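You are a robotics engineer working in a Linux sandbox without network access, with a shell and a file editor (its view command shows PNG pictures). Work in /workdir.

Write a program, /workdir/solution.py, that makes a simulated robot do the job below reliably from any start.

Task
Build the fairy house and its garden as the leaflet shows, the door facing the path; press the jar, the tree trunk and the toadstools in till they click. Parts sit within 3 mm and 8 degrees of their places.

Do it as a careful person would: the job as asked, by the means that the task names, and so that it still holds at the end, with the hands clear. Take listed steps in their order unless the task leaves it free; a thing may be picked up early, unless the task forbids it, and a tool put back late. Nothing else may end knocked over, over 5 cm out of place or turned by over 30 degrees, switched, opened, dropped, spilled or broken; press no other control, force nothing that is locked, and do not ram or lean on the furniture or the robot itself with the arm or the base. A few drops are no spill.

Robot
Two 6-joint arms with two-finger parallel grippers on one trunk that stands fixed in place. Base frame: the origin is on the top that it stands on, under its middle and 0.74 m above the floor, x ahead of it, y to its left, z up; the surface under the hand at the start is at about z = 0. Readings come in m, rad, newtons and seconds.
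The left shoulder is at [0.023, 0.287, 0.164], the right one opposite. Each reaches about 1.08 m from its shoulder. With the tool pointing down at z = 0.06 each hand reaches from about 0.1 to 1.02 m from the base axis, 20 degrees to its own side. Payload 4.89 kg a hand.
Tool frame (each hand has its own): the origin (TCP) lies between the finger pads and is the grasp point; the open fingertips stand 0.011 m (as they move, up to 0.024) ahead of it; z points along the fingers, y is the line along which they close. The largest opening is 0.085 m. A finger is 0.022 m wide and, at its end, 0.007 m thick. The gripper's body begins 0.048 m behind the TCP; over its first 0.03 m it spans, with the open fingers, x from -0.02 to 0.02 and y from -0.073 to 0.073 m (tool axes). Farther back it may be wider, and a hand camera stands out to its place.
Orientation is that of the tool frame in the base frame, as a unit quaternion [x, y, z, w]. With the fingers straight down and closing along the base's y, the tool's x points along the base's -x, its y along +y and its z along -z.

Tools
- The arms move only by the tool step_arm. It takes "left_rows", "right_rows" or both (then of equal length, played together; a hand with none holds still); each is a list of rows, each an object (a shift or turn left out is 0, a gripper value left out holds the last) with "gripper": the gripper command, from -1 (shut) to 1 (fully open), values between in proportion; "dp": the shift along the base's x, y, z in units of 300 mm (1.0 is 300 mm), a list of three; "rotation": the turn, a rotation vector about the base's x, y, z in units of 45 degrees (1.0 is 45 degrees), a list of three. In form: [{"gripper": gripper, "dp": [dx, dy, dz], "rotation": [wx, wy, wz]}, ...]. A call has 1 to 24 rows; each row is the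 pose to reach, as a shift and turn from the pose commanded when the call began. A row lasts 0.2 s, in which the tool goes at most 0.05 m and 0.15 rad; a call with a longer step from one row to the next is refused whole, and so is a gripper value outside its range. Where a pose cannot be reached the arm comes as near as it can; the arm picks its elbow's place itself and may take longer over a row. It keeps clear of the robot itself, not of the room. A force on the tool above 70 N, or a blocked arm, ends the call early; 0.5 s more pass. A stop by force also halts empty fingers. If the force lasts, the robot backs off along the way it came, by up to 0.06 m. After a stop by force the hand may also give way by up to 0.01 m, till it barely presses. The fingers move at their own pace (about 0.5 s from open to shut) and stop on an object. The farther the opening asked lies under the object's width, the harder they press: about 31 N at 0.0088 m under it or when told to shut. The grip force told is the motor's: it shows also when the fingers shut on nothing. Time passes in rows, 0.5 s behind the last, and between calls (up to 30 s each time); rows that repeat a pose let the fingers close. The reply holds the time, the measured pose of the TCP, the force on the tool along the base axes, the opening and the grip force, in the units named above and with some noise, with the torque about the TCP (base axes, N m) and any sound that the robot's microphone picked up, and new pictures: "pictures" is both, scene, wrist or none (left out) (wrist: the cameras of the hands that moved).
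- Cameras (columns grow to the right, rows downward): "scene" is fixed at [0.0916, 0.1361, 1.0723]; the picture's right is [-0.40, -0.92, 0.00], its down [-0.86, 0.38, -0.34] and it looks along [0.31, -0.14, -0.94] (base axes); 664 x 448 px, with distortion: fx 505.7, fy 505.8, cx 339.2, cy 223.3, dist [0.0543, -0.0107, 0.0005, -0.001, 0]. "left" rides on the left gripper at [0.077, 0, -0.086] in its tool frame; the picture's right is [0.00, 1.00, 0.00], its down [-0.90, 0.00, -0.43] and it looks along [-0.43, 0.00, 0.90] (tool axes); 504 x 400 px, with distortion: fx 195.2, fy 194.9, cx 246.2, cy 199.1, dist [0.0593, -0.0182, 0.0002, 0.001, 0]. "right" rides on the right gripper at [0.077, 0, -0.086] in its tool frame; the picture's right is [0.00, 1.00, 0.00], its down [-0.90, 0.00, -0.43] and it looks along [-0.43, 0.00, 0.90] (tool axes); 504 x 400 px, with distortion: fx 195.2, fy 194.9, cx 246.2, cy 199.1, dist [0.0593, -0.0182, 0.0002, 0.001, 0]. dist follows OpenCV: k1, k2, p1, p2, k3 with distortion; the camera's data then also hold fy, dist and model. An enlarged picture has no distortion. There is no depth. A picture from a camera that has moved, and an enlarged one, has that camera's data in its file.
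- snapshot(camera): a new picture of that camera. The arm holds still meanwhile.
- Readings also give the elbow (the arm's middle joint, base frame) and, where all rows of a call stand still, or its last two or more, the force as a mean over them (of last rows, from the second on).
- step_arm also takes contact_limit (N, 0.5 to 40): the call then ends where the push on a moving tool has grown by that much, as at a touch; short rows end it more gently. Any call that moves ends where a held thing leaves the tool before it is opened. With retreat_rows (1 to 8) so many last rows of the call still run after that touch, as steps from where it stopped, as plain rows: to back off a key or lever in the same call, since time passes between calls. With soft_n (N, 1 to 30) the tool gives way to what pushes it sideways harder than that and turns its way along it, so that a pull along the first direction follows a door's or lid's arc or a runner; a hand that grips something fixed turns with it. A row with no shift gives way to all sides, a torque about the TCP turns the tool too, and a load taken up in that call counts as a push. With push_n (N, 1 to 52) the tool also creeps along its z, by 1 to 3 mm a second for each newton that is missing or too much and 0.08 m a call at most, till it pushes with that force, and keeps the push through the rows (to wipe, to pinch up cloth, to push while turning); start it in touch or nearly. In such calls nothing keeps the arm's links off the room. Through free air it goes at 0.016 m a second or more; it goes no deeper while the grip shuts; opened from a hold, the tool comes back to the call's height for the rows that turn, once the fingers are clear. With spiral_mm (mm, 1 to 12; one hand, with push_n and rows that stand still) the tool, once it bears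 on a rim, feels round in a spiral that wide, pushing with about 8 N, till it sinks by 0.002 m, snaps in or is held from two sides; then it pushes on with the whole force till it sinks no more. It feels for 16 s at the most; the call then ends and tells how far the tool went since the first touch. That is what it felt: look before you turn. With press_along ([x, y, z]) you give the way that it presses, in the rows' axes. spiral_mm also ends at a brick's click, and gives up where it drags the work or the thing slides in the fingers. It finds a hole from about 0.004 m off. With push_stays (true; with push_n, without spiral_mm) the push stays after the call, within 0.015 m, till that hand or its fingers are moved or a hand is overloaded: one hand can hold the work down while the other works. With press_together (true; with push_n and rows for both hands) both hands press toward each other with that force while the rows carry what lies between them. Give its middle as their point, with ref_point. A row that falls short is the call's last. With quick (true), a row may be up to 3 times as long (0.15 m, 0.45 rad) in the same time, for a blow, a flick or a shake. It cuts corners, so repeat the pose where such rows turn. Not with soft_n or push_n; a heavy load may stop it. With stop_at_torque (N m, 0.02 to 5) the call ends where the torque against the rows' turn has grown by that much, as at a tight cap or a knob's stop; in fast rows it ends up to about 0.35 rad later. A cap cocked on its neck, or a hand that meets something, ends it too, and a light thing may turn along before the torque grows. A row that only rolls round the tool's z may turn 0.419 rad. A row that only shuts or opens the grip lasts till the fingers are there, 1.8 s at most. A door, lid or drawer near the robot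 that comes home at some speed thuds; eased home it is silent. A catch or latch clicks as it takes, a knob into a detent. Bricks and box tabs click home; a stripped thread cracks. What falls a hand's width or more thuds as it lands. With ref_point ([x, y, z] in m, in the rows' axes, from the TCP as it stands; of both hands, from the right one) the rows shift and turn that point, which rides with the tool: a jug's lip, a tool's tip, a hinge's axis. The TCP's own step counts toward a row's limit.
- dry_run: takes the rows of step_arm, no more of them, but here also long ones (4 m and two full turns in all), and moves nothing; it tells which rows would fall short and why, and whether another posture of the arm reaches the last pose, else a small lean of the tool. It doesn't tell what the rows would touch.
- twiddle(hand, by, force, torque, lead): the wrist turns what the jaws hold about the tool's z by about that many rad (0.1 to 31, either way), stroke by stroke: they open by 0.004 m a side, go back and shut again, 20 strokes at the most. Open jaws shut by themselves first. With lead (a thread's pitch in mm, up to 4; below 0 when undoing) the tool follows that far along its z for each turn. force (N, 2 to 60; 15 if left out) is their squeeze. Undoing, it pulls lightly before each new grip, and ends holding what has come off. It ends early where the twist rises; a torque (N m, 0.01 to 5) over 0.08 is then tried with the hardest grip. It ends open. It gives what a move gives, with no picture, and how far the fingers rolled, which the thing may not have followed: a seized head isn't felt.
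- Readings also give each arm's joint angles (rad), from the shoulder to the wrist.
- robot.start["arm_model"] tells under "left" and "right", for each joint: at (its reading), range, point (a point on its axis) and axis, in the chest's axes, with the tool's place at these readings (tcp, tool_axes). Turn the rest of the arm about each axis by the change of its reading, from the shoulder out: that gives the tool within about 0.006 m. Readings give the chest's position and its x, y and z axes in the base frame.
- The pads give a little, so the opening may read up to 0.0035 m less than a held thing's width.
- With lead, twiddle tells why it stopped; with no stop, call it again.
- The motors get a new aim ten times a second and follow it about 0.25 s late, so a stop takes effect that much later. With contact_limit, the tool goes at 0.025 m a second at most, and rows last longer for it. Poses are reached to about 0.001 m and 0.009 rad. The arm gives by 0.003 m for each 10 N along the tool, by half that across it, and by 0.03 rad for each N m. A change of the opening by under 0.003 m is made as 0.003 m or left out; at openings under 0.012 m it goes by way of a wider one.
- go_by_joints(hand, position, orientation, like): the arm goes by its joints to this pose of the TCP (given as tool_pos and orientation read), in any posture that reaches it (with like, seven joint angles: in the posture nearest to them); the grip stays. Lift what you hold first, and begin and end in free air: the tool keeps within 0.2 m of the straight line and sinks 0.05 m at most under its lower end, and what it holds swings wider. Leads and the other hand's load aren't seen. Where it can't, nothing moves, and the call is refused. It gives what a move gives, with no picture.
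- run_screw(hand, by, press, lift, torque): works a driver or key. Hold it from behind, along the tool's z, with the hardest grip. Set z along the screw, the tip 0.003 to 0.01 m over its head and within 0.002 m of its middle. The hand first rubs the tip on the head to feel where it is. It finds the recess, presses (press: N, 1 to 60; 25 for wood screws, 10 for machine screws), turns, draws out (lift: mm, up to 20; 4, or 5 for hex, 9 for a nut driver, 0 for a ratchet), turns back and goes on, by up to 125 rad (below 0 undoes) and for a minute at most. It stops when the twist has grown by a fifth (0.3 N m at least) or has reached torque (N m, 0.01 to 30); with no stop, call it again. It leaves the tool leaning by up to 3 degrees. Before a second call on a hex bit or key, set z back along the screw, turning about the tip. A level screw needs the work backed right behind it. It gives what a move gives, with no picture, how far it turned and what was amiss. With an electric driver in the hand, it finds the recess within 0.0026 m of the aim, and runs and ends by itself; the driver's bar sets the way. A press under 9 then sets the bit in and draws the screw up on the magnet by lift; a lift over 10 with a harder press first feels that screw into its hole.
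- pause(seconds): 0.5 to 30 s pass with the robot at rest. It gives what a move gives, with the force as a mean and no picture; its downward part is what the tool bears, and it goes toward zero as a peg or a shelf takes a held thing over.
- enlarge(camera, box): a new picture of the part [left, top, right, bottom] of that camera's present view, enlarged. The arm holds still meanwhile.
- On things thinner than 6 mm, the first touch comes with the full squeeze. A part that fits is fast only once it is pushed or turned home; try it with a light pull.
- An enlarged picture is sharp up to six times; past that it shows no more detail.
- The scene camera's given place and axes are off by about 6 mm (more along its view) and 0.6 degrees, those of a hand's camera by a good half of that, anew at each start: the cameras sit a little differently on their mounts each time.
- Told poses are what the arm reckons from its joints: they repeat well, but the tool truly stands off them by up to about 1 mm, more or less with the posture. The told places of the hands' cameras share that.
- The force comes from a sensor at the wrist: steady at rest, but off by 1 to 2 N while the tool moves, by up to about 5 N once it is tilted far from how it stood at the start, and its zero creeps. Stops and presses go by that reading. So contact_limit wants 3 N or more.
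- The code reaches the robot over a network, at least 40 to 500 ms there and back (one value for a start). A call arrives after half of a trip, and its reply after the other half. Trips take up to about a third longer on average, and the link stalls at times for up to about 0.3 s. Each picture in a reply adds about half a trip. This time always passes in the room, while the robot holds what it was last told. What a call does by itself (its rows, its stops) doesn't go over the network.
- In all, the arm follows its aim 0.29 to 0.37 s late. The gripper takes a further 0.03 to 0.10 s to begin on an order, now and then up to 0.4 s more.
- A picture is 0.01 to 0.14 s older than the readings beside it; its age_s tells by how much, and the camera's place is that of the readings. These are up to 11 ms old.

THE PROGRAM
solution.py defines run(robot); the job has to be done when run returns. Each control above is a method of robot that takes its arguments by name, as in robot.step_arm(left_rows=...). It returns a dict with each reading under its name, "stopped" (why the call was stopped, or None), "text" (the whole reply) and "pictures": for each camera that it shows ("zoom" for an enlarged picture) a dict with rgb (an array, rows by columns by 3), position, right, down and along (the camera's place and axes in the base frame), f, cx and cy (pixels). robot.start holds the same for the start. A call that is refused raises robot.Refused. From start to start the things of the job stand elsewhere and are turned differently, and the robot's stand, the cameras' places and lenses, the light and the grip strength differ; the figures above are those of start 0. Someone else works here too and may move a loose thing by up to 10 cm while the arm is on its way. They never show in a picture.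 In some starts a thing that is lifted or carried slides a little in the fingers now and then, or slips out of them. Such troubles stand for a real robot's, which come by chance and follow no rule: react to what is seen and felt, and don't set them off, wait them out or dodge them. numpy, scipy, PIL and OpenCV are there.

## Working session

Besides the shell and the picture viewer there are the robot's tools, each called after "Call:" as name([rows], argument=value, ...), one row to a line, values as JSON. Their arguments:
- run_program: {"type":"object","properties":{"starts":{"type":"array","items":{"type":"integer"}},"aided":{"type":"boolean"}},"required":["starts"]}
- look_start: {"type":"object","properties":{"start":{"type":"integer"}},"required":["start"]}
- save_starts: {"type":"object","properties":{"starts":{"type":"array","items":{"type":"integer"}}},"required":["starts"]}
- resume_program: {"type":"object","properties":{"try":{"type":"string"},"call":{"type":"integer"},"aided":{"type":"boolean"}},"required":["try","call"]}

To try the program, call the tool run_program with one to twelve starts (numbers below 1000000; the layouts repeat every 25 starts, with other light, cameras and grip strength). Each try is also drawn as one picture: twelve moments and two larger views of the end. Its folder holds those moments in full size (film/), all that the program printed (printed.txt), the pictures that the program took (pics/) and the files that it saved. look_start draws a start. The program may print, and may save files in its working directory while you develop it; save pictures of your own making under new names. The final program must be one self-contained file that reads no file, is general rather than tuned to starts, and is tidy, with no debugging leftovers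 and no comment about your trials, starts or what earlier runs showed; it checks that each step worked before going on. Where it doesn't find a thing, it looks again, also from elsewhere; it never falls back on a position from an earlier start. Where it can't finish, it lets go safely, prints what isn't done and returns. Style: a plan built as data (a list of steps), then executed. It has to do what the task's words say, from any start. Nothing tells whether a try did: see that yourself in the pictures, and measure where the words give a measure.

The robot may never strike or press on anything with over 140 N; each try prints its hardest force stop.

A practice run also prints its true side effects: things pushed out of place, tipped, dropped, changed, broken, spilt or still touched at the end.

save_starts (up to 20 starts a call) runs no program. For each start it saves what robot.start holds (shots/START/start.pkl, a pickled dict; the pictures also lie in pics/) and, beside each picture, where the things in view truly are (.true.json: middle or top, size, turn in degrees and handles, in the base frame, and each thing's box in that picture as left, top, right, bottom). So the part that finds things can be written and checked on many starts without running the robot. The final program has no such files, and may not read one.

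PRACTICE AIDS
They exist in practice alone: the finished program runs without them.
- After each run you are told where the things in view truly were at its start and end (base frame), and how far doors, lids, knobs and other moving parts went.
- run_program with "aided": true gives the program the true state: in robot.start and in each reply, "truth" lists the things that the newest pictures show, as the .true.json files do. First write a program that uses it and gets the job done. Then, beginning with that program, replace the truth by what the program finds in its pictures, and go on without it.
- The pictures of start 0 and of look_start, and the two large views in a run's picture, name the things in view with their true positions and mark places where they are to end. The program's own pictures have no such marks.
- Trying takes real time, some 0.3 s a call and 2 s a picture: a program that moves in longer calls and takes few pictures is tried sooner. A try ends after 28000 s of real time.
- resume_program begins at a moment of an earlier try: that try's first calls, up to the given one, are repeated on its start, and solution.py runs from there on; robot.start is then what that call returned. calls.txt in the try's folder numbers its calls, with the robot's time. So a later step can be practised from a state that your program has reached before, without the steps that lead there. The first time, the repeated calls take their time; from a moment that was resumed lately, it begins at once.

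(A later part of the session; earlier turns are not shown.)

View /workdir/dev/a.png

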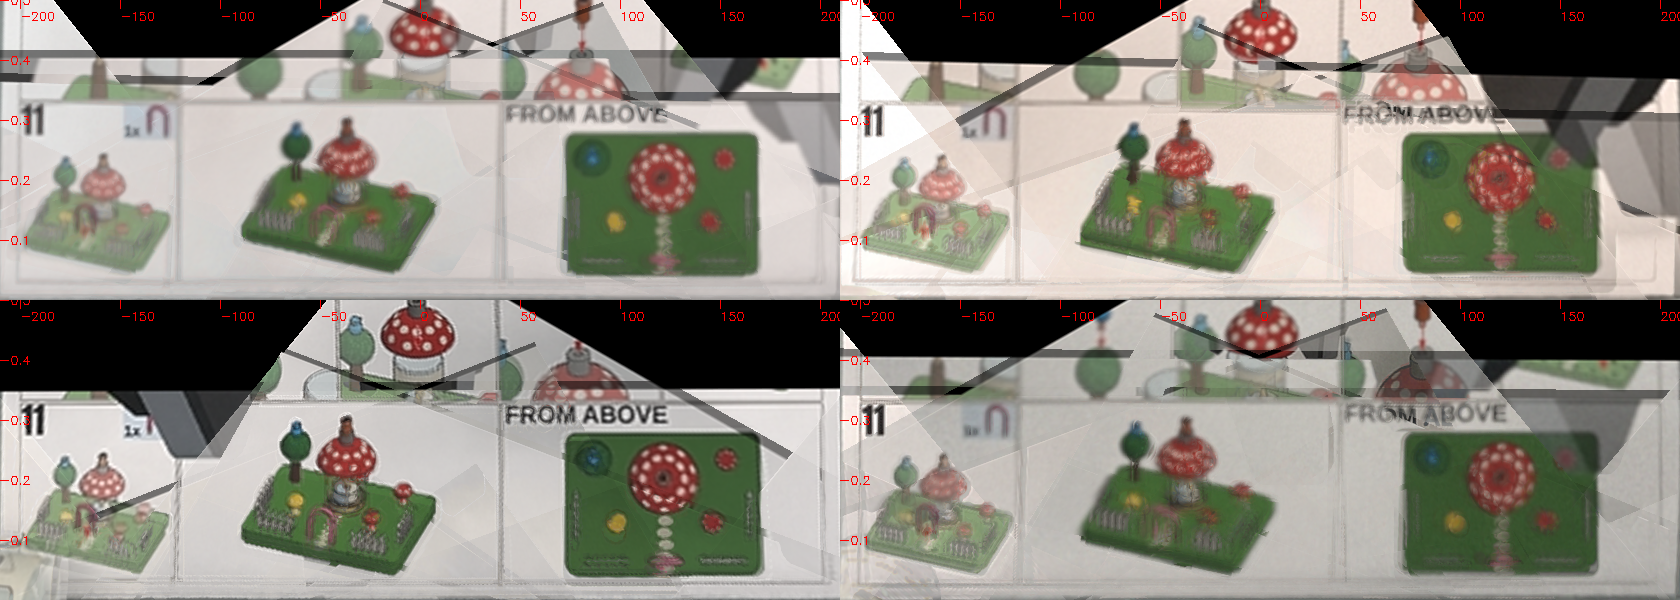

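```bash
cd /workdir; wc -l src/*.py; cat src/20_arm.py; cat build.sh
```

```text
    87 src/00_head.py
   162 src/10_shapes.py
   119 src/20_arm.py
   174 src/30_room.py
   167 src/40_motion.py
    32 src/45_colour.py
   115 src/50_view.py
   126 src/55_fit.py
   194 src/60_search.py
    62 src/65_label.py
   206 src/70_find.py
   233 src/75_grasp.py
   181 src/80_handle.py
   138 src/90_plan.py
  1996 total
# ---------------------------------------------------------------- arms and grippers

SHOULDER = np.array([0.06, -0.42, 0.164])      # of the right arm; the left arm is its mirror image
UPPER_ARM, FOREARM, WRIST_SIDE, WRIST_STEP, WRIST_TO_TCP = 0.425, 0.392, 0.134, 0.1, 0.242
JOINT_RANGES = np.array([(-2.05, 2.05), (-1.55, 1.9), (0.3, 2.84), (-1.1, 4.7), (0.3, 2.53), (-3.0, 3.0)])
MIRROR = {"right": np.diag([1.0, 1, 1, 1]), "left": np.diag([1.0, -1, 1, 1])}
OTHER = {"right": "left", "left": "right"}
WIDEST = 0.085
CRAMPED = 0.28                                  # nearer to a shoulder than this, the fingers cannot point straight down
CAMERA = shift(0.077, 0, -0.0855) @ turn("y", -25.65) @ turn("z", 90)

# Balls (x, y, z, radius) round the parts of an arm; the heel is the forearm's end beyond the first wrist joint.
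Body = namedtuple("Body", "root elbow links heel hand")


def from_shoulders(places):
    return np.hypot(places[..., 0] - SHOULDER[0], np.abs(places[..., 1]) + SHOULDER[1])


def arm_plane(swing):
    """The forward and the sideways direction of the plane in which the arm bends."""
    cos, sin = np.cos(swing), np.sin(swing)
    return np.stack([cos, sin, 0 * cos], -1), np.stack([-sin, cos, 0 * cos], -1)


def joints_for(hand, tools, spare=0.0):
    """The joint angles for tool poses; not-a-number where a pose takes a joint to within `spare` of its end."""
    tools = MIRROR[hand] @ tools @ MIRROR[hand]
    x, z = tools[..., :3, 0], tools[..., :3, 2]
    wrist = tools[..., :3, 3] - WRIST_TO_TCP * z - SHOULDER
    with np.errstate(invalid="ignore"):
        out = norm(wrist[..., :2], axis=-1)
        swing = np.arctan2(wrist[..., 1], wrist[..., 0]) - np.arcsin(WRIST_SIDE / np.where(out > 0.16, out, np.nan))
        ahead, side = arm_plane(swing)
        lean = np.arctan2(-np.sum(z * ahead, -1), -z[..., 2])
        step = np.cos(lean)[..., None] * ahead - np.sin(lean)[..., None] * UP
        reach = wrist - WRIST_STEP * step
        far, high = np.sum(reach * ahead, -1), reach[..., 2]
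        elbow = np.arccos((far ** 2 + high ** 2 - UPPER_ARM ** 2 - FOREARM ** 2) / (2 * UPPER_ARM * FOREARM))
        lift = np.arctan2(far, high) - np.arctan2(FOREARM * np.sin(elbow), UPPER_ARM + FOREARM * np.cos(elbow))
        roll = np.arctan2(np.sum(x * np.cross(step, z), -1), -np.sum(x * step, -1))
        joints = np.stack([swing, lift, elbow, lift + elbow - lean, np.arccos(np.sum(z * side, -1)), roll], -1)
    within = ((joints >= JOINT_RANGES[:, 0] + spare) & (joints <= JOINT_RANGES[:, 1] - spare)).all(axis=-1)
    return np.where(within[..., None], joints, np.nan)


def posture(hand, joints):
    """The tool poses and the arm's body for some sets of joint angles."""
    swing, lift, elbow, bend, sway, roll = joints.T[..., None]
    ahead, side = arm_plane(swing[:, 0])
    upper = np.sin(lift) * ahead + np.cos(lift) * UP
    fore = np.sin(lift + elbow) * ahead + np.cos(lift + elbow) * UP
    lean = lift + elbow - bend
    step = np.cos(lean) * ahead - np.sin(lean) * UP
    z = np.cos(sway) * side - np.sin(sway) * (np.cos(lean) * UP + np.sin(lean) * ahead)
    x = np.sin(roll) * np.cross(step, z) - np.cos(roll) * step
    y = np.cross(z, x)
    base = SHOULDER + 0 * z
    knee = base + UPPER_ARM * upper + FOREARM * fore
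    wrist = knee + WRIST_SIDE * side + WRIST_STEP * step
    tcp = wrist + WRIST_TO_TCP * z
    tools = np.tile(np.eye(4), (len(z), 1, 1))
    tools[:, :3] = np.stack([x, y, z, tcp], -1)

    def balls(*rods):
        chain = [np.c_[a + t * (b - a), np.full(len(z), r)] for a, b, r, n in rods for t in np.linspace(0, 1, n)]
        return np.stack(chain, axis=1) @ MIRROR[hand]

    return MIRROR[hand] @ tools @ MIRROR[hand], Body(
        root=balls((base - 0.13 * UP, base + 0.02 * UP, 0.06, 5),
                   (base + 0.038 * side, base + 0.158 * side, 0.06, 4),
                   (base + 0.138 * side, base + 0.138 * side + UPPER_ARM * upper, 0.05, 14)),
        elbow=balls((knee - FOREARM * fore, knee - 0.27 * fore, 0.045, 4)),
        links=balls((knee - 0.23 * fore, knee - 0.03 * fore, 0.042, 6),
                    (knee - 0.013 * side, knee + 0.127 * side, 0.04, 5),
                    (wrist - 0.11 * step, wrist + 0.01 * step, 0.04, 4),
                    (wrist - 0.02 * z, tcp - 0.14 * z, 0.04, 4)),
        heel=balls((knee + 0.025 * fore, knee, 0.06, 1)),
        hand=balls((tcp - 0.115 * z, tcp - 0.09 * z, 0.04, 2),
                   (tcp - 0.07 * z - 0.055 * y, tcp - 0.07 * z + 0.055 * y, 0.02, 4),
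                   (tcp - 0.05 * y, tcp + 0.05 * y, 0.015, 4),
                   (tcp + 0.08 * x - 0.093 * z, tcp, 0.025, 1)))


def apart(balls, others):
    """The least distance between two sets of balls."""
    between = norm(balls[..., :, None, :3] - others[..., None, :, :3], axis=-1)
    return (between - balls[..., :, None, 3] - others[..., None, :, 3]).min(axis=(-1, -2))


def fingertip(opening):
    """How far the fingertips stand ahead of the TCP."""
    return float(np.sqrt(0.0571 ** 2 - (opening / 2 - 0.005) ** 2)) - 0.0321


def skin(xs, ys, zs, pitch):
    """Points on the faces of a box, and on those of its mirror image on the other finger's side."""
    axes = [np.linspace(a, b, int(np.ceil(abs(b - a) / pitch)) + 1) for a, b in (xs, ys, zs)]
    points = np.array(list(product(*axes)))
    points = points[((points == points.min(axis=0)) | (points == points.max(axis=0))).any(axis=1)]
    return [points, points * (1, -1, 1)]


Gripper = namedtuple("Gripper", "fingers body pieces")


@lru_cache(maxsize=None)
def gripper(opening):
    """Points on the fingers and on the rest of the hand, and the pieces that its own camera sees."""
    inner, tip = opening / 2, fingertip(opening)
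    fingers = (skin((-0.011, 0.011), (inner, inner + 0.0075), (tip - 0.006, tip), 0.004)
               + skin((-0.011, 0.011), (inner, inner + 0.015), (tip - 0.038, tip - 0.008), 0.005))
    links = (skin((-0.016, 0.016), (inner, inner + 0.03), (tip - 0.055, tip - 0.042), 0.01)
             + skin((-0.02, 0.02), (0.0, 0.04 + opening / 2.6), (-0.08, -0.045), 0.012))
    camera = skin((0.062, 0.094), (0.0, 0.022), (-0.112, -0.078), 0.012)
    barrel = [np.c_[0.038 * circle(20), np.full(20, z)] for z in np.arange(-0.15, -0.06, 0.012)]
    return Gripper(np.vstack(fingers), np.vstack(links + camera + barrel), [Piece("hand", p) for p in fingers + links])


#!/bin/bash
# build.sh [extra files...] : concatenates the modules
cd /workdir; cat src/*.py "$@" > solution.py; python3 -m py_compile solution.py && wc -l solution.py
```

```bash
cd /workdir; cat src/00_head.py src/10_shapes.py
```

```text
"""Builds the fairy house and its garden in the leaflet's order.

Every part has a shape model.  The hand cameras fit these models to pictures, a planner
chooses a hand and a grasp that suit both the place where a part lies and its seat, and
each step is looked at afterwards and repeated until the part sits where it should.
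Lengths are in metres, except in the tables that say millimetres; poses are 4x4 matrices.
"""
from collections import namedtuple
from contextlib import suppress
from dataclasses import dataclass, replace
from functools import cached_property, lru_cache
from itertools import islice, product

import cv2
import numpy as np
from numpy.linalg import inv, norm
from scipy import fft
from scipy.spatial import ConvexHull
from scipy.spatial.transform import Rotation

MM = 0.001
UP = np.array([0.0, 0.0, 1.0])


class Setback(Exception):
    """An action did not work out; the caller looks again and tries anew."""


# ---------------------------------------------------------------- geometry

def shift(x=0.0, y=0.0, z=0.0):
    pose = np.eye(4)
    pose[:3, 3] = x, y, z
    return pose


@lru_cache(maxsize=4096)
def turn(axis, degrees):
    pose = np.eye(4)
    pose[:3, :3] = Rotation.from_euler(axis, degrees, degrees=True).as_matrix()
    return pose


def twist(vector):
    """The pose for a shift (first three numbers) and a rotation vector (last three)."""
    pose = shift(*vector[:3])
    pose[:3, :3] = cv2.Rodrigues(np.array(vector[3:], float))[0]
    return pose


def moved(pose, points):
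    return points @ np.swapaxes(pose[..., :3, :3], -1, -2) + pose[..., None, :3, 3]


def gap(start, end):
    """The shift and the rotation vector, in base axes, that lead from one pose to another."""
    return end[:3, 3] - start[:3, 3], Rotation.from_matrix(end[:3, :3] @ start[:3, :3].T).as_rotvec()


def between(start, end, shares):
    """The poses that lie some shares of the way from one pose to another."""
    step, origin = np.r_[gap(start, end)], shift(*start[:3, 3])
    return origin @ np.array([twist(step * share) for share in shares]) @ inv(origin) @ start


def unit(vectors):
    return vectors / np.maximum(norm(vectors, axis=-1, keepdims=True), 1e-12)


def angle(a, b):
    return np.degrees(np.arccos(np.clip(np.sum(unit(a) * unit(b), axis=-1), -1, 1)))


def heading(vector):
    return float(np.degrees(np.arctan2(vector[1], vector[0])))


def direction(azimuth, lean):
    """The unit vector that leans away from the vertical towards an azimuth."""
    return (turn("z", azimuth) @ turn("y", lean))[:3, 2]


def tool_facing(yaw, pitch=0.0):
    """Fingers down, then leant about the closing line, then turned about the vertical."""
    return turn("z", yaw) @ turn("y", 180 + pitch)


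# ---------------------------------------------------------------- shapes (millimetres)

@dataclass(eq=False)
class Piece:
    """A convex piece of one colour.  A piece with `faces` is a print on a surface that faces that way."""
    colour: str
    points: np.ndarray
    faces: np.ndarray = None

    @cached_property
    def planes(self):
        return np.unique(ConvexHull(self.points).equations.round(7), axis=0)

    @cached_property
    def middle(self):
        return (self.points.min(axis=0) + self.points.max(axis=0)) / 2

    @cached_property
    def size(self):
        return np.ptp(self.points, axis=0).max()

    def wire(self, pitch):
        """Points along the edges, about a pitch apart."""
        edges = np.unique(np.sort(ConvexHull(self.points).simplices[:, [0, 1, 1, 2, 2, 0]].reshape(-1, 2)), axis=0)
        points = np.vstack([np.linspace(a, b, int(norm(b - a) / pitch) + 2) for a, b in self.points[edges]])
        return points[np.unique(np.rint(1.5 * points / pitch), axis=0, return_index=True)[1]]

    def contains(self, points, slack=0.0):
        return (points @ self.planes[:, :3].T + self.planes[:, 3] < slack).all(axis=-1)


def circle(count):
    angles = np.arange(count) * 2 * np.pi / count
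    return np.c_[np.cos(angles), np.sin(angles)]


def lathe(colour, *profile, at=(0, 0)):
    """A solid of revolution from (radius, height) pairs."""
    rim = circle(48 if max(profile)[0] > 12 else 24)
    return Piece(colour, np.vstack([np.c_[at + r * rim, np.full(len(rim), h)] for r, h in profile]) * MM)


def arc(radius, height, middle, start=-90, end=90):
    """The (radius, height) pairs along an ellipse, between two latitudes."""
    return [(radius * np.cos(a), middle + height * np.sin(a)) for a in np.radians(np.linspace(start, end, 11))]


def solid(colour, corners):
    return Piece(colour, np.array(list(corners), float) * MM)


def picket(x):
    outline = [(-3.6, 11), (3.6, 11), (3.6, 39), (0, 44), (-3.6, 39)]
    return solid("white", [(x + across, y, z) for across, z in outline for y in (-3.15, 3.15)])


def plate(colour, length, width, height, corner):
    rim = corner * circle(32)
    rim += np.sign(rim + 1e-6) * [length / 2 - corner, width / 2 - corner]
    return solid(colour, [(*p, z) for p in rim for z in (0, height)])


def spot(colour, radii, height, at=(0, 0), faces=UP):
    return Piece(colour, np.c_[at + circle(48) * radii, np.full(48, height)] * MM, faces)


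def peg(radius, x=0):
    return lathe("peg", (radius - 0.8, 0), (radius, 1), (radius, 11), at=(x, 0))


def toadstool(colour):
    return [peg(4), lathe("cream", (6.6, 11), (5.6, 28.6)),
            lathe(colour, (12.6, 28.6), (13.05, 31.5), (12, 35.3), (10.1, 38.6), (7, 41.1), (3, 42.3))]


def hoop(radius, height, tube):
    """A half ring of tube that stands in the x-z plane."""
    rings = [moved(shift(z=height) @ turn("y", -a), np.insert(tube * circle(16) + (radius, 0), 2, 0, axis=1))
             for a in range(0, 181, 20)]
    return [Piece("pink", np.vstack(pair) * MM) for pair in zip(rings, rings[1:])]


STOOL_SEATS = [(-58, -22), (58, -22), (78, 53)]
TRUNK_SEAT, RING = (-86, 54), (0, 30)
SMALL_HOLES = [(s * x, y) for s in (-1, 1) for x, y in [(17, -68), (50, -68), (94, -68), (107, -36), (107, 8)]]
TAIL = solid("blue", [(x, y, z + d) for x in (-2.9, 2.9) for y, z in ((5, 18), (12.9, 22.7)) for d in (-1, 1)])

SHAPES = {
    "slab": [plate("lawn", 240, 170, 22, 12.7)]
            + [spot("white", (9.35, 6.1), 22.5, (2 * (i % 2) - 1, -7 - 14 * i)) for i in range(6)]
            + [spot("dark", 3.5, 22, at) for at in SMALL_HOLES]
            + [spot("dark", 4.5, 22, at) for at in STOOL_SEATS + [TRUNK_SEAT]]
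            + [lathe("wood", (28.8, 22), (28.8, 32), at=RING)]
            + [spot("dark", 25.5, 32, RING), spot("wood", 21.5, 32, RING)],
    "board": [plate("wood", 200, 240, 18, 6)],
    "leaflet": [solid("paper", [(x, y, z) for x in (-210, 210) for y, z in ((0, 0), (135, 265), (140, 263), (5, 0))])],
    "candle": [lathe("white", (17.9, 0), (17.9, 17.5), (17, 19)),
               lathe("yellow", (3, 19), (4.3, 23.5), (3.2, 30.5), (0.3, 37.5))],
    "jar": [lathe("cream", (29, 15), (29, 75.5)), spot("white", 29, 75.5), spot("white", 29, 15, faces=-UP),
            lathe("glass", (25, 0), (25, 15)), lathe("glass", (29, 75.5), (27, 78))],
    "yellow toadstool": toadstool("yellow"),
    "red toadstool": toadstool("red"),
    "trunk": [peg(4), lathe("bark", (8.5, 11), (6.5, 51)), lathe("peg", (3, 51), (3, 70), (2.2, 71))],
    "crown": [lathe("leaf", *arc(21.4, 22.9, 19, -56, 56)), spot("dark", 3.4, 38), spot("dark", 3.4, 0, faces=-UP)],
    "bird": [peg(3), lathe("blue", (4.8, 11), (7.3, 14), (8.15, 18), (7.2, 22), (4.8, 25.2)),
             lathe("blue", *arc(5.55, 5.55, 28.5), at=(0, -1.9)), TAIL,
             solid("yellow", [(0, -11.7, 28.7)] + [(x, -7.1, 28.7 + z) for x, z in 1.7 * circle(8)])],
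    "roof": [lathe("red", (43.1, 0), (42.2, 5), (39.7, 10), (36, 16), (31, 22), (24, 27), (14, 31), (8, 33)),
             lathe("grey", (10.5, 31), (10.5, 50)), spot("dark", 3.4, 50)],
    "pot": [peg(3), lathe("clay", (7.5, 11), (6.8, 26)), lathe("clay", (8, 26), (8, 30)), spot("grey", 5.5, 30)],
    "fence": [peg(3, -22), peg(3, 22)] + [picket(x) for x in range(-22, 23, 11)]
             + [solid("white", product((-29, 29), (-2, 2), (h - 2, h + 2))) for h in (19.8, 33)],
    "arch": [peg(3, -17), peg(3, 17)] + hoop(17, 47.7, 4.3)
            + [lathe("pink", (4.3, 11), (4.3, 47.7), at=(x, 0)) for x in (-17, 17)],
}
SUPPORTS = ("slab", "board", "leaflet")
PEG_LENGTH = 0.011


@dataclass(eq=False)
class Thing:
    name: str
    kind: str
    pose: np.ndarray = None         # None while it is not known, or the thing is in a hand
    trail: tuple = ()               # the places where to look for it first if it goes missing
    built: bool = False
    clicked: bool = False
    facing_known: bool = True

    @property
    def pieces(self):
        return SHAPES[self.kind]

    @cached_property
    def points(self):
        return np.vstack([piece.points for piece in self.pieces])

    @cached_property
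    def middle(self):
        return (self.points.min(axis=0) + self.points.max(axis=0)) / 2

    @cached_property
    def radius(self):
        return norm(self.points - self.middle, axis=1).max()

    @property
    def centre(self):
        return moved(self.pose, self.middle)[0]

    @property
    def top(self):
        return moved(self.pose, self.points[:, 2].max() * UP)[0]

    def upright(self, pose):
        """The pose with a slight lean taken out."""
        axis = pose[:3, 2] * np.sign(pose[2, 2])
        if angle(axis, UP) > 7:
            return pose
        middle = shift(*moved(pose, self.middle)[0])
        return middle @ twist(np.r_[0, 0, 0, np.cross(axis, UP)]) @ inv(middle) @ pose
```

```bash
cd /workdir; cat src/40_motion.py
```

```text
# ---------------------------------------------------------------- moving the arms

PARKED = {"left": shift(0.38, 0.58, 0.27) @ tool_facing(0), "right": shift(0.38, -0.52, 0.27) @ tool_facing(0)}
ROW_SHIFT, ROW_TURN, ROWS_A_CALL = 0.04, 0.135, 20
TOUCH = 4.5                 # newtons
GIVE = 0.0003               # how far the arm gives under a push along the tool, per newton


def line(start, end, step=ROW_SHIFT):
    """Evenly spaced poses after `start`, up to `end`."""
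    offset, spin = gap(start, end)
    count = int(max(1, np.ceil(norm(offset) / step), np.ceil(norm(spin) / ROW_TURN)))
    return between(start, end, np.arange(1, count + 1) / count)


def swing(hand, start, end):
    """Poses after `start`, up to `end`, for an even motion of the joints, if both are within reach."""
    first, last = joints_for(hand, np.array([start, end]))
    if np.isnan(first + last).any():
        return line(start, end)

    def poses(count):
        return posture(hand, np.linspace(first, last, count + 1))[0]

    trial = poses(12)
    longest = max(max(norm(offset) / ROW_SHIFT, norm(spin) / ROW_TURN) for offset, spin in map(gap, trial, trial[1:]))
    return poses(int(np.ceil(max(12 * longest, np.abs(last - first).max() / 0.2, 1))))[1:]


def raised(pose, height):
    return shift(z=max(0.0, height - pose[2, 3])) @ pose


class Arms:
    """Moves one arm at a time while the other is parked."""

    def __init__(self, robot, room):
        self.robot, self.room = robot, room
        self.reading = robot.start
        self.active, self.stops = None, []
        self.load = None                # points of the part in the active hand, in the tool's frame
        self.idle_force = np.zeros(3)
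        self.clicks = 0
        for hand, pose in PARKED.items():
            room.resting_arm[hand] = np.hstack(posture(hand, joints_for(hand, pose[None]))[1])[0]

    def tool(self, hand):
        pose = shift(*self.reading[hand + "_tool_pos"])
        pose[:3, :3] = Rotation.from_quat(self.reading[hand + "_orientation"]).as_matrix()
        return pose

    def opening(self, hand):
        return float(np.clip(self.reading[hand + "_width"], 0, WIDEST))

    def above(self, hand, pose):
        return self.tool(hand)[2, 3] - pose[2, 3]

    def send(self, hand, rows, **options):
        """Runs one call, and tells why it was stopped, if it was."""
        try:
            self.reading = self.robot.step_arm(**{hand + "_rows": rows}, **options)
        except self.robot.Refused as refusal:
            raise Setback(f"the robot refused a move ({refusal})") from refusal
        self.clicks += any(said.startswith("heard") and ("snap" in said or "click" in said)
                           for said in self.reading["text"].splitlines())
        return self.reading["stopped"]

    def run(self, hand, poses, **options):
        """Goes through some poses, and tells why the arm stopped on the way, if it did."""
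        for part in np.array_split(poses, int(np.ceil(len(poses) / ROWS_A_CALL))):
            rows = [{"dp": list(offset / 0.3), "rotation": list(spin / (np.pi / 4))}
                    for offset, spin in (gap(self.tool(hand), pose) for pose in part)]
            if stopped := self.send(hand, rows + rows[-1:], **options):
                return stopped
            if norm(gap(self.tool(hand), part[-1])[0]) > 0.008:
                raise Setback("the arm fell short of its aim")
        return None

    def follow(self, hand, poses):
        """Moves through free air."""
        if stopped := self.run(hand, poses):
            raise Setback(stopped)

    def straight(self, hand, pose, step=ROW_SHIFT):
        self.follow(hand, line(self.tool(hand), pose, step))

    def lower(self, hand, pose):
        """Goes down to a pose until something is touched, slowly at the end; gives the height still to go."""
        self.idle_force = np.array(self.reading[hand + "_force"])
        near = shift(z=min(0.014, self.above(hand, pose))) @ pose
        self.run(hand, np.r_[line(self.tool(hand), near, 0.005), line(near, pose, 0.002)], contact_limit=TOUCH)
        return self.above(hand, pose)

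    def press(self, hand, force, travel):
        """Presses straight down, step by step, up to a force or a travel; after a click only lightly."""
        start, aim, clicks = self.tool(hand)[:3, 3], np.zeros(3), self.clicks
        for _ in range(20):
            felt, gone = self.reading[hand + "_force"] - self.idle_force, self.tool(hand)[:3, 3] - start
            lacking = (force if self.clicks == clicks else min(force, 2 * TOUCH)) - felt[2]
            if lacking < 0 or -gone[2] > travel:
                break
            step = np.r_[np.clip((GIVE * felt[:2] - gone[:2]) / 2, -MM, MM), -min(GIVE * lacking + MM, 0.0025)]
            aim = aim + step
            if self.send(hand, [{"dp": list(step / 0.3)}]):
                return
        self.send(hand, [{"dp": list((self.tool(hand)[:3, 3] - start - aim) / 0.3)}])

    def feel_for_hole(self, hand):
        self.send(hand, [{}] * 5, push_n=2 * TOUCH, press_along=[0, 0, -1], spiral_mm=4)

    def grip(self, hand, opening):
        if abs(opening - self.opening(hand)) > 0.002:
            self.send(hand, [{"gripper": float(np.clip(2 * opening / WIDEST - 1, -1, 1))}])

    def route(self, hand, start, end):
        """The lowest free way: straight up, across, straight down.  None if there is none."""
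        for height in np.arange(min(start[2, 3], end[2, 3]), 0.46, 0.025):
            a, b = raised(start, height), raised(end, height)
            if not self.room.reachable(hand, np.r_[line(start, a), line(end, b)]).all():
                continue
            for across in (line(a, b), swing(hand, a, b)):
                finely = np.concatenate([[a]] + [line(p, q, 0.014) for p, q in zip([a, *across], across)])
                if self.room.aloft(hand, finely, self.opening(hand), self.load if hand == self.active else None).all():
                    legs = [(start, line(start, a)), (a, across), (b, line(b, end))]
                    return [poses for first, poses in legs if not np.allclose(first, poses[-1], atol=3e-4)]
        return None

    def way(self, hand, start, end):
        """A route, if need be by way of the middle of the arm's reach."""
        if (legs := self.route(hand, start, end)) is not None:
            return legs
        for x, height in product((0.38, 0.3), (0.26, 0.32)):
            middle = MIRROR[hand] @ shift(x, -0.16, height) @ tool_facing(0) @ MIRROR[hand]
            halves = self.route(hand, start, middle), self.route(hand, middle, end)
            if None not in halves:
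                return halves[0] + halves[1]
        return None

    def take(self, hand):
        if self.active not in (None, hand):
            self.park()
        self.active = hand

    def go(self, hand, end):
        """Moves to a pose; out of a corner the arm first goes back by its last few stops."""
        self.take(hand)
        here, legs = self.tool(hand), []
        for stop in [here, *self.stops[:4]]:
            if (back := self.route(hand, here, stop)) is not None:
                here, legs = stop, legs + back
                if (onward := self.way(hand, here, end)) is not None:
                    self.stops.insert(0, end)
                    for poses in legs + onward:
                        self.follow(hand, poses)
                    return
        raise Setback("there is no free way for the arm")

    def park(self):
        if self.active:
            self.go(self.active, PARKED[self.active])
            self.active, self.stops = None, []

    def clear_the_table(self):
        for hand, parked in PARKED.items():
            self.straight(hand, parked)
```

```bash
cd /workdir; cat src/30_room.py src/70_find.py
```

```text
# ---------------------------------------------------------------- what the arms must keep clear of

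CELL, MAP_CORNER, MAP_SIZE = 0.002, np.array([-0.3, -0.9]), (600, 950)
NEAREST_WALL, WALL_BEHIND_LEAFLET, SIDE_WALL = 0.685, 0.225, -0.69
SHELF_DEPTH, SHELF_HEIGHT = 0.235, 0.585
ABOVE_LEAFLET, ABOVE_PARTS, PERCH = 0.28, 0.115, 0.075
CAMERA_POLE = np.array([(x, 0.0, z, 0.06) for x in (-0.03, 0.02) for z in np.arange(0, 1.0, 0.06)])
FINGER_ROOM, UNDER_FINGERS = (0.002, 0.004, 0.006, 0.010), 0.0005
SPARE = 0.006                                   # the arm stays only where it has this much more room than it needs
UNDERSIDE = np.array([direction(a, lean) for a in range(0, 360, 45) for lean in (90, 135)] + [-UP])


class Relief:
    """A height map of the given things.  Whatever stays above it can also rise straight up."""

    def __init__(self, things):
        self.heights = np.zeros(MAP_SIZE, np.float32)
        self.grown = {0: self.heights}
        for thing in things:
            for piece in thing.pieces:
                if piece.faces is None:
                    self.add(piece, thing.pose)

    def add(self, piece, pose):
        corners = (moved(pose, piece.points)[:, :2] - MAP_CORNER) / CELL
        low = np.clip(np.floor(corners.min(axis=0)), 0, MAP_SIZE).astype(int)
        high = np.clip(np.ceil(corners.max(axis=0)) + 1, 0, MAP_SIZE).astype(int)
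        window = slice(low[0], high[0]), slice(low[1], high[1])
        planes = piece.planes @ inv(pose)
        room = -(np.moveaxis(np.mgrid[window], 0, -1) * CELL + MAP_CORNER) @ planes[:, :2].T - planes[:, 3]
        upper = planes[:, 2] > 1e-6
        top = (room[..., upper] / planes[upper, 2]).min(axis=-1)
        bottom = (room[..., ~upper] / np.minimum(planes[~upper, 2], -1e-6)).max(axis=-1)
        self.heights[window] = np.maximum(self.heights[window], np.where(bottom <= top, top, 0))

    def at(self, points, margin=0.0):
        """The greatest height within a margin of each point."""
        cells = round(margin / CELL)
        if cells not in self.grown:
            disc = np.hypot(*np.mgrid[-cells:cells + 1, -cells:cells + 1]) <= cells + 0.45
            self.grown[cells] = cv2.dilate(self.heights, disc.astype(np.uint8))
        index = np.clip(np.rint((points[..., :2] - MAP_CORNER) / CELL).astype(int), 0, np.subtract(MAP_SIZE, 1))
        return self.grown[cells][index[..., 0], index[..., 1]]

    def below(self, points, margin, height):
        """Whether each set of points keeps a margin to the sides and a height above everything."""
        return (points[..., 2] >= self.at(points, margin) + height).all(axis=-1)


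class Room:
    """The things whose places are known, the walls, and the robot itself."""

    def __init__(self, things):
        self.things = {thing.name: thing for thing in things}
        self.parts = [thing for thing in things if thing.kind not in SUPPORTS]
        self.slab, self.leaflet = self.things["slab"], self.things["leaflet"]
        self.held = None
        self.resting_arm = {}
        self.reliefs = {}
        self.random, self.whim = np.random.default_rng(0), 0.0

    def whims(self, count):
        """Chance costs that grow with each setback, so that a new attempt differs from the last."""
        return self.whim * self.random.random(count)

    def known(self, but=None):
        return [thing for thing in self.things.values() if thing.pose is not None and thing is not but]

    def missing(self):
        return [part for part in self.parts if part.pose is None and part is not self.held]

    def neighbours(self, thing):
        """The loose parts that may be in the way of fingers that reach for a thing, the nearest first."""
        gaps = {part: norm(part.centre - thing.centre) - part.radius - thing.radius
                for part in self.known(thing) if part in self.parts and not part.built}
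        return sorted((part for part in gaps if gaps[part] < 0.03), key=gaps.get)

    def relief_of(self, things):
        key = b"".join(thing.pose.tobytes() for thing in things)
        if key not in self.reliefs:
            self.reliefs = dict(list(self.reliefs.items())[-2:])
            self.reliefs[key] = Relief(things)
        return self.reliefs[key]

    def relief(self, but=None):
        return self.relief_of(self.known(but))

    def ground(self, place):
        """What a part at a place may rest on: the supports or, high up, what has been built."""
        perched = place[2] > PERCH
        return self.relief_of([thing for thing in self.known() if thing.kind in SUPPORTS or thing.built and perched])

    def settled(self, thing, pose):
        """The pose of a lying part with a slight gap between it and the ground taken out."""
        points = moved(pose, thing.points)
        above = np.min(points[:, 2] - self.ground(points[0]).at(points))
        return shift(z=-above) @ pose if pose[2, 2] < 0.9 and abs(above) < 0.0022 else pose

    def reachable(self, hand, tools, spare=0.0):
        """Whether the arm can take each tool pose, clear of the robot, the walls, the shelf and the things."""
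        joints = joints_for(hand, tools, 8 * spare)
        free = ~np.isnan(joints[:, 0])
        if free.any():
            body = posture(hand, joints[free])[1]
            wall = NEAREST_WALL if self.leaflet.pose is None else self.leaflet.pose[0, 3] + WALL_BEHIND_LEAFLET
            x, y, z, radius = np.moveaxis(np.hstack(body) + (0, 0, 0, spare), -1, 0)
            shelf = (x + radius > wall - SHELF_DEPTH) & (z + radius > SHELF_HEIGHT)
            good = ~(shelf | (x + radius > wall - 0.02) | (y - radius < SIDE_WALL)).any(axis=1)
            good &= apart(np.hstack([body.links, body.hand]), body.root) > 0.037 + spare
            good &= apart(np.hstack(body[1:]), self.resting_arm[OTHER[hand]]) > 0.066 + spare
            good &= apart(np.hstack(body[1:]), CAMERA_POLE) > 0.034 + spare
            good &= apart(body.root, CAMERA_POLE) > 0.03 + spare
            low = np.hstack([body.elbow, body.links, body.heel])[:, :, None]
            under = (low[..., :3] + low[..., 3:] * UNDERSIDE).reshape(len(low), -1, 3)
            free[free] = good & self.relief().below(under, 0.018 + spare, 0.014 + spare)
        return free

    def finger_room(self, hand, tools, opening, but=None, spare=SPARE):
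        """The sideways room that the fingers have in each tool pose; 0 where they cannot come down to it."""
        fingers, body, _ = gripper(round(opening, 3))
        relief = self.relief(but)
        free = ~np.isnan(joints_for(hand, tools)[:, 0])
        free[free] = relief.below(moved(tools[free], fingers), FINGER_ROOM[0], UNDER_FINGERS)
        free[free] = relief.below(moved(tools[free], body), 0.006, 0.005)
        for lift in (0, 0.04, 0.08):
            free[free] = self.reachable(hand, shift(z=lift) @ tools[free], spare)
        room = np.zeros(len(tools))
        points = moved(tools[free], fingers)
        room[free] = np.max([margin * relief.below(points, margin, UNDER_FINGERS) for margin in FINGER_ROOM], axis=0)
        return room

    def aloft(self, hand, tools, opening, load=None, spare=0.0):
        """Whether the hand, with the points of what it carries, is well clear of everything in each pose."""
        points = moved(tools, np.vstack(gripper(round(opening, 3))[:2] + (() if load is None else (load,))))
        floor = ABOVE_LEAFLET if self.leaflet.pose is None else ABOVE_PARTS if self.missing() else 0
        free = self.relief().below(points, 0.016, 0.015) & (points[..., 2].min(axis=-1, initial=1) > floor)
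        free[free] = self.reachable(hand, tools[free], spare)
        return free

    def hover(self, hand, tool, opening, load=None):
        """The lowest pose straight above a tool pose in which the hand is well clear of everything."""
        tools = np.array([shift(z=height) @ tool for height in np.arange(0.016, 0.3, 0.004)])
        for tool in tools[self.aloft(hand, tools, opening, load)]:
            return shift(z=0.002) @ tool
        raise Setback("there is no room for the hand above the place")

    def in_sight(self, hand, tools, target, radius):
        """Whether the arms leave the hand's camera a free view of a ball, from each of some reachable tool poses."""
        along = np.linspace(0, 0.9, 10)[:, None]
        cone = target + along * ((tools @ CAMERA)[:, None, :3, 3] - target)
        cone = np.dstack([cone, np.broadcast_to(min(radius, 0.03) * (1 - along), (len(tools), 10, 1))])
        arm = np.hstack(posture(hand, joints_for(hand, tools))[1][:-1])
        return (apart(cone, arm) > 0) & (apart(cone, self.resting_arm[OTHER[hand]]) > 0)

    def free_spots(self, thing, count):
        """Level places, well apart, where the thing can be put down with the most room round it."""
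        relief, middle = self.relief(thing), self.slab.centre
        spots = np.array(list(product(np.arange(0.18, self.leaflet.pose[0, 3], 0.015),
                                      middle[1] + np.arange(-0.36, 0.36, 0.015), [0.0])))
        spots[:, 2] = relief.at(spots)
        radii = np.arange(0.004, 0.11, 0.008)
        rises = relief.at(spots[:, None, None] + radii[:, None, None] * np.c_[circle(48), np.zeros(48)], 0.004)
        rises = rises - spots[:, 2, None, None]
        level = (np.abs(rises[:, radii < thing.radius + 0.01]) < 0.001).all(axis=(1, 2)) & (spots[:, 2] < 0.025)
        level &= from_shoulders(spots) > CRAMPED
        crowding = np.clip(rises.max(axis=2) / 0.03, 0, 1) @ (0.004 / radii)
        cost = 3 * crowding + 2 * norm(spots - thing.centre, axis=1) + 2 * norm(spots - middle, axis=1)
        chosen = []
        for spot in spots[level][np.argsort(cost[level])]:
            if len(chosen) < count and all(norm(spot - other) > 0.05 for other in [thing.centre, *chosen]):
                chosen.append(spot)
        return chosen


# ---------------------------------------------------------------- keeping track of the things

SURE, LIKELY = 0.5, 0.34                 # scores of a match
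CONVINCING = 0.62                        # merit of a match
SIDES = {"left": 1, "right": -1}
TABLE_MIDDLE = np.array([0.4, 0.05, 0.0])
MOUNT_PLAY = np.array([0.003] * 3 + [0.006] * 3)
LEVEL_NUDGE = np.array([0.003, 0.003, 1e-4, 1e-6, 1e-6, 0.03])
SLIDE = np.array([0.003, 0.0003, 0.003, 0.015, 0.15, 0.03])
SWIVEL = np.array([0.001, 0.0005, 0.001, 0.1, 0.05, 0.15])
SEARCH_ORDER = ["roof", "crown", "arch", "trunk", "pot", "bird", "yellow toadstool", "red toadstool", "jar", "candle",
                "fence"]


class Finder:
    """Keeps the poses of the things in the room up to date."""

    def __init__(self, eyes):
        self.eyes, self.arms, self.room = eyes, eyes.arms, eyes.room

    def hand_for(self, place):
        beside = place[1] - (TABLE_MIDDLE if self.room.slab.pose is None else self.room.slab.centre)[1]
        return self.arms.active if self.arms.active and abs(beside) < 0.13 else "left" if beside >= 0 else "right"

    def sweep(self, place, radius, distance, count, taken=(), **wishes):
        """Pictures of a place from several sides."""
        views = []
        for _ in range(count):
            hand = self.hand_for(place)
            views.append(self.eyes.look(hand, place, radius, distance, taken=[*taken, *views], **wishes))
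        return views

    def find_support(self, thing, views, place, span):
        others = [other for other in self.room.known(thing) if not other.built]
        match = pinpoint(thing, best_views(views, place, 5), others, place, span, Relief([]), 4)
        if match.merit > CONVINCING:
            self.move(thing, match.pose)
        return match.merit > CONVINCING

    def move(self, thing, pose):
        """Notes a new pose; what is built on the slab goes with it."""
        for part in self.room.parts:
            if thing is self.room.slab and part.built:
                part.pose = pose @ inv(thing.pose) @ part.pose
        thing.pose = pose

    def find_slab(self):
        """Finds the slab and the leaflet from high up."""
        views, slab = [], self.room.slab
        for across in (0, 0.12, -0.12):
            views += self.sweep(TABLE_MIDDLE + (0, across, 0), 0.34, 0.42, 2, views, lean=14)
            if (self.find_support(slab, views, TABLE_MIDDLE, 0.24)
                    and self.find_support(self.room.leaflet, views, slab.centre + (0.2, 0, 0), 0.2)):
                return views
        raise Setback("the slab and the leaflet are not to be seen")

    def check_slab(self):
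        """Measures the slab's pose anew, and gives the pictures."""
        slab = self.room.slab
        views = self.sweep(slab.centre + 0.02 * UP, 0.15, 0.32, 3)
        fit = refine(slab, slab.pose, views, self.room.known(slab), FLATLY)
        if fit.support > 0.45:
            self.move(slab, fit.pose)
        elif not self.find_support(slab, views, slab.centre, 0.13):
            raise Setback("the slab is not to be seen")
        return views

    def calibrate(self, hand):
        """Measures how a camera sits on its hand, from pictures of the slab with the hand turned several ways."""
        slab, views = self.room.slab, []
        for yaw, azimuth in ((-70, 90), (0, 180), (70, 270), (0, 0)):
            eyes = [slab.centre + distance * direction(azimuth, lean) for lean in (14, 0) for distance in (0.27, 0.31)]
            facing = tool_facing(yaw + 25 * SIDES[hand]) @ shift(*-CAMERA[:3, 3])
            tools = np.array([shift(*eye) @ facing for eye in eyes])
            for tool in tools[self.room.aloft(hand, tools, WIDEST, spare=SPARE)][:1]:
                self.arms.go(hand, tool)
                views.append(self.eyes.shoot(hand, slab.centre, 0.13))
        if len(views) < 2 or not self.find_support(slab, views, slab.centre, 0.04):
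            raise Setback("the slab is not where it was")
        reaches = (7, 6, 4, 3, 2, 1.2, 0.8, 0.8)
        fit = refine(slab, slab.pose, views, [], FLATLY, reaches=reaches, mount_leeway=MOUNT_PLAY)
        if fit.support < 0.45:
            raise Setback("the pictures of the slab do not agree")
        slab.pose, self.eyes.mounts[hand] = fit.pose, self.eyes.mounts[hand] @ fit.mount
        return views

    def map_the_table(self):
        """Finds the slab, the leaflet, the two boards and all parts."""
        views, slab, leaflet, beside = self.find_slab(), self.room.slab, self.room.leaflet, {}
        for hand, side in SIDES.items():
            views += self.calibrate(hand)
            beside[hand] = slab.centre + (-0.03, 0.27 * side, 0)
            views += self.sweep(beside[hand], 0.2, 0.38, 3)
        views += self.sweep(slab.centre, 0.2, 0.38, 2)
        for view in views:
            view.camera = view.told @ self.eyes.mounts[view.hand]
        leaflet.pose = refine(leaflet, leaflet.pose, views, [slab], FLATLY, reaches=(8, 5, 3, 2)).pose
        for hand, place in beside.items():
            board = self.room.things[hand + " board"]
            if not (self.find_support(board, views, place, 0.15)
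                    or self.find_support(board, self.sweep(place, 0.3, 0.42, 3, views), place, 0.25)):
                raise Setback(f"the {board.name} is not to be seen")
        self.search(views, slab.centre, 0.6)
        self.search_everywhere(views)

    def search(self, views, place, span):
        """Looks for the missing parts in some pictures, and goes closer where these leave a doubt."""
        room = self.room
        for least, kind in product((SURE, LIKELY), SEARCH_ORDER):
            wanted = [part for part in room.missing() if part.kind == kind]
            for hunch in hunches(wanted[0], views, room.known(), place, span, 3 + 2 * len(wanted)) if wanted else ():
                match = pinpoint(wanted[0], best_views(views, hunch), room.known(), hunch, 0.027, room.ground(hunch), 2)
                if match.score > least:
                    wanted[0].pose = match.pose
                    if least == SURE or self.examine(wanted[0]):
                        wanted.pop(0)
                if not wanted:
                    break

    def search_everywhere(self, taken=()):
        for ahead, across in product((0.05, -0.13), (-0.2, -0.4, 0, 0.2, 0.4)):
            if self.room.missing():
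                place = self.room.slab.centre + (ahead, across, 0)
                with suppress(Setback):
                    self.search(self.sweep(place, 0.15, 0.32, 3, taken), place, 0.2)

    def examine(self, thing):
        """Looks closely at a part where it is thought to be, and tells whether it is there."""
        place, others, jar = thing.centre, self.room.known(thing), thing.kind == "jar"
        views, lean = [], 45 if jar else 27

        def look(count):
            views.extend(self.sweep(place, thing.radius + 0.022, 0.22, count, views, thing=thing, lean=lean))

        for count in (2, 1):
            look(count)
            match = pinpoint(thing, views, others, place, 0.02, self.room.ground(place), guesses=[thing.pose])
            if not 0.25 < match.score < SURE + 0.05:
                break
        if match.score < LIKELY + 0.06:
            thing.pose, thing.trail = None, (place,)
            return False
        pose = match.pose
        if thing.kind == "bird":
            pose = refine(thing, pose @ turn("z", beak_turn(thing, pose, views)), views, others).pose
            pose = pose @ turn("z", beak_turn(thing, pose, views))
        pose = self.room.settled(thing, thing.upright(pose))
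        if jar:
            pose = max(pose, pose @ UPENDED, key=lambda way: stonework(way, views))
            while (door := door_turn(pose, views)) is None and pose[2, 2] > 0.99 and len(views) < 6:
                look(1)
            thing.facing_known = door is not None and pose[2, 2] > 0.99
            pose = pose @ turn("z", door or 0)
        thing.pose = pose
        return True

    def look_round(self, place):
        """Checks the loose parts near a place, and searches there for those that are missing."""
        views = self.sweep(place, 0.15, 0.32, 3)
        doubtful = {part: part.pose for part in self.room.parts
                    if part.pose is not None and not part.built and len(near := best_views(views, part.centre)) > 1
                    and agreement(part, part.pose, near, self.room.known(part)) < 0.25}
        for part in doubtful:
            part.pose = None
        self.search(views, place, 0.22)
        for part, pose in doubtful.items():
            part.pose = pose if part.pose is None else part.pose

    def locate(self, thing):
        """Measures a part's pose, searching ever wider if it is not where it was."""
        if thing.pose is not None and self.examine(thing):
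            return
        for place in [*thing.trail, None]:
            self.search_everywhere() if place is None else self.look_round(place * (1, 1, 0))
            if thing.pose is not None and self.examine(thing):
                return
        raise Setback(f"the {thing.name} is not to be seen")

    def track(self, thing, hand, place, radius, held=()):
        """Checks from where the hand is that a thing has not been moved, and corrects a part's place.

        A thing that the part in the hand hides is taken to be where it was.
        """
        view = self.eyes.shoot(hand, place, radius)
        others = [*self.room.known(thing), *held]
        fit = refine(thing, thing.pose, [view], others, LEVEL_NUDGE, reaches=(3, 2, 1.2, 0.8, 0.8))
        if held and fit.hidden:
            return
        if fit.support < 0.35 or norm(moved(fit.pose, thing.middle)[0] - thing.centre) > 0.004:
            raise Setback(f"the {thing.name} is not where it was")
        thing.pose = thing.pose if thing is self.room.slab else fit.pose

    def in_hand(self, thing, hand, grip, by_the_head):
        """The tool's pose in the frame of the part that it holds, which may have slid from `grip`."""
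        tool = self.arms.tool(hand)
        pose = tool @ inv(grip)
        view = self.eyes.shoot(hand, moved(pose, thing.middle)[0], thing.radius + 0.012)
        pads = tool @ shift(-0.008 * by_the_head, 0, fingertip(view.opening) - 0.007)
        fit = refine(thing, pose, [view], self.room.known(), SWIVEL if by_the_head else SLIDE, pads,
                     reaches=(4, 3, 2, 1.2, 0.8, 0.6))
        if fit.support < 0.35:
            raise Setback(f"the {thing.name} has slid in the fingers")
        seen = inv(fit.pose) @ tool
        return turn("z", heading(grip[:3, 1]) - heading(seen[:3, 1])) @ seen
```

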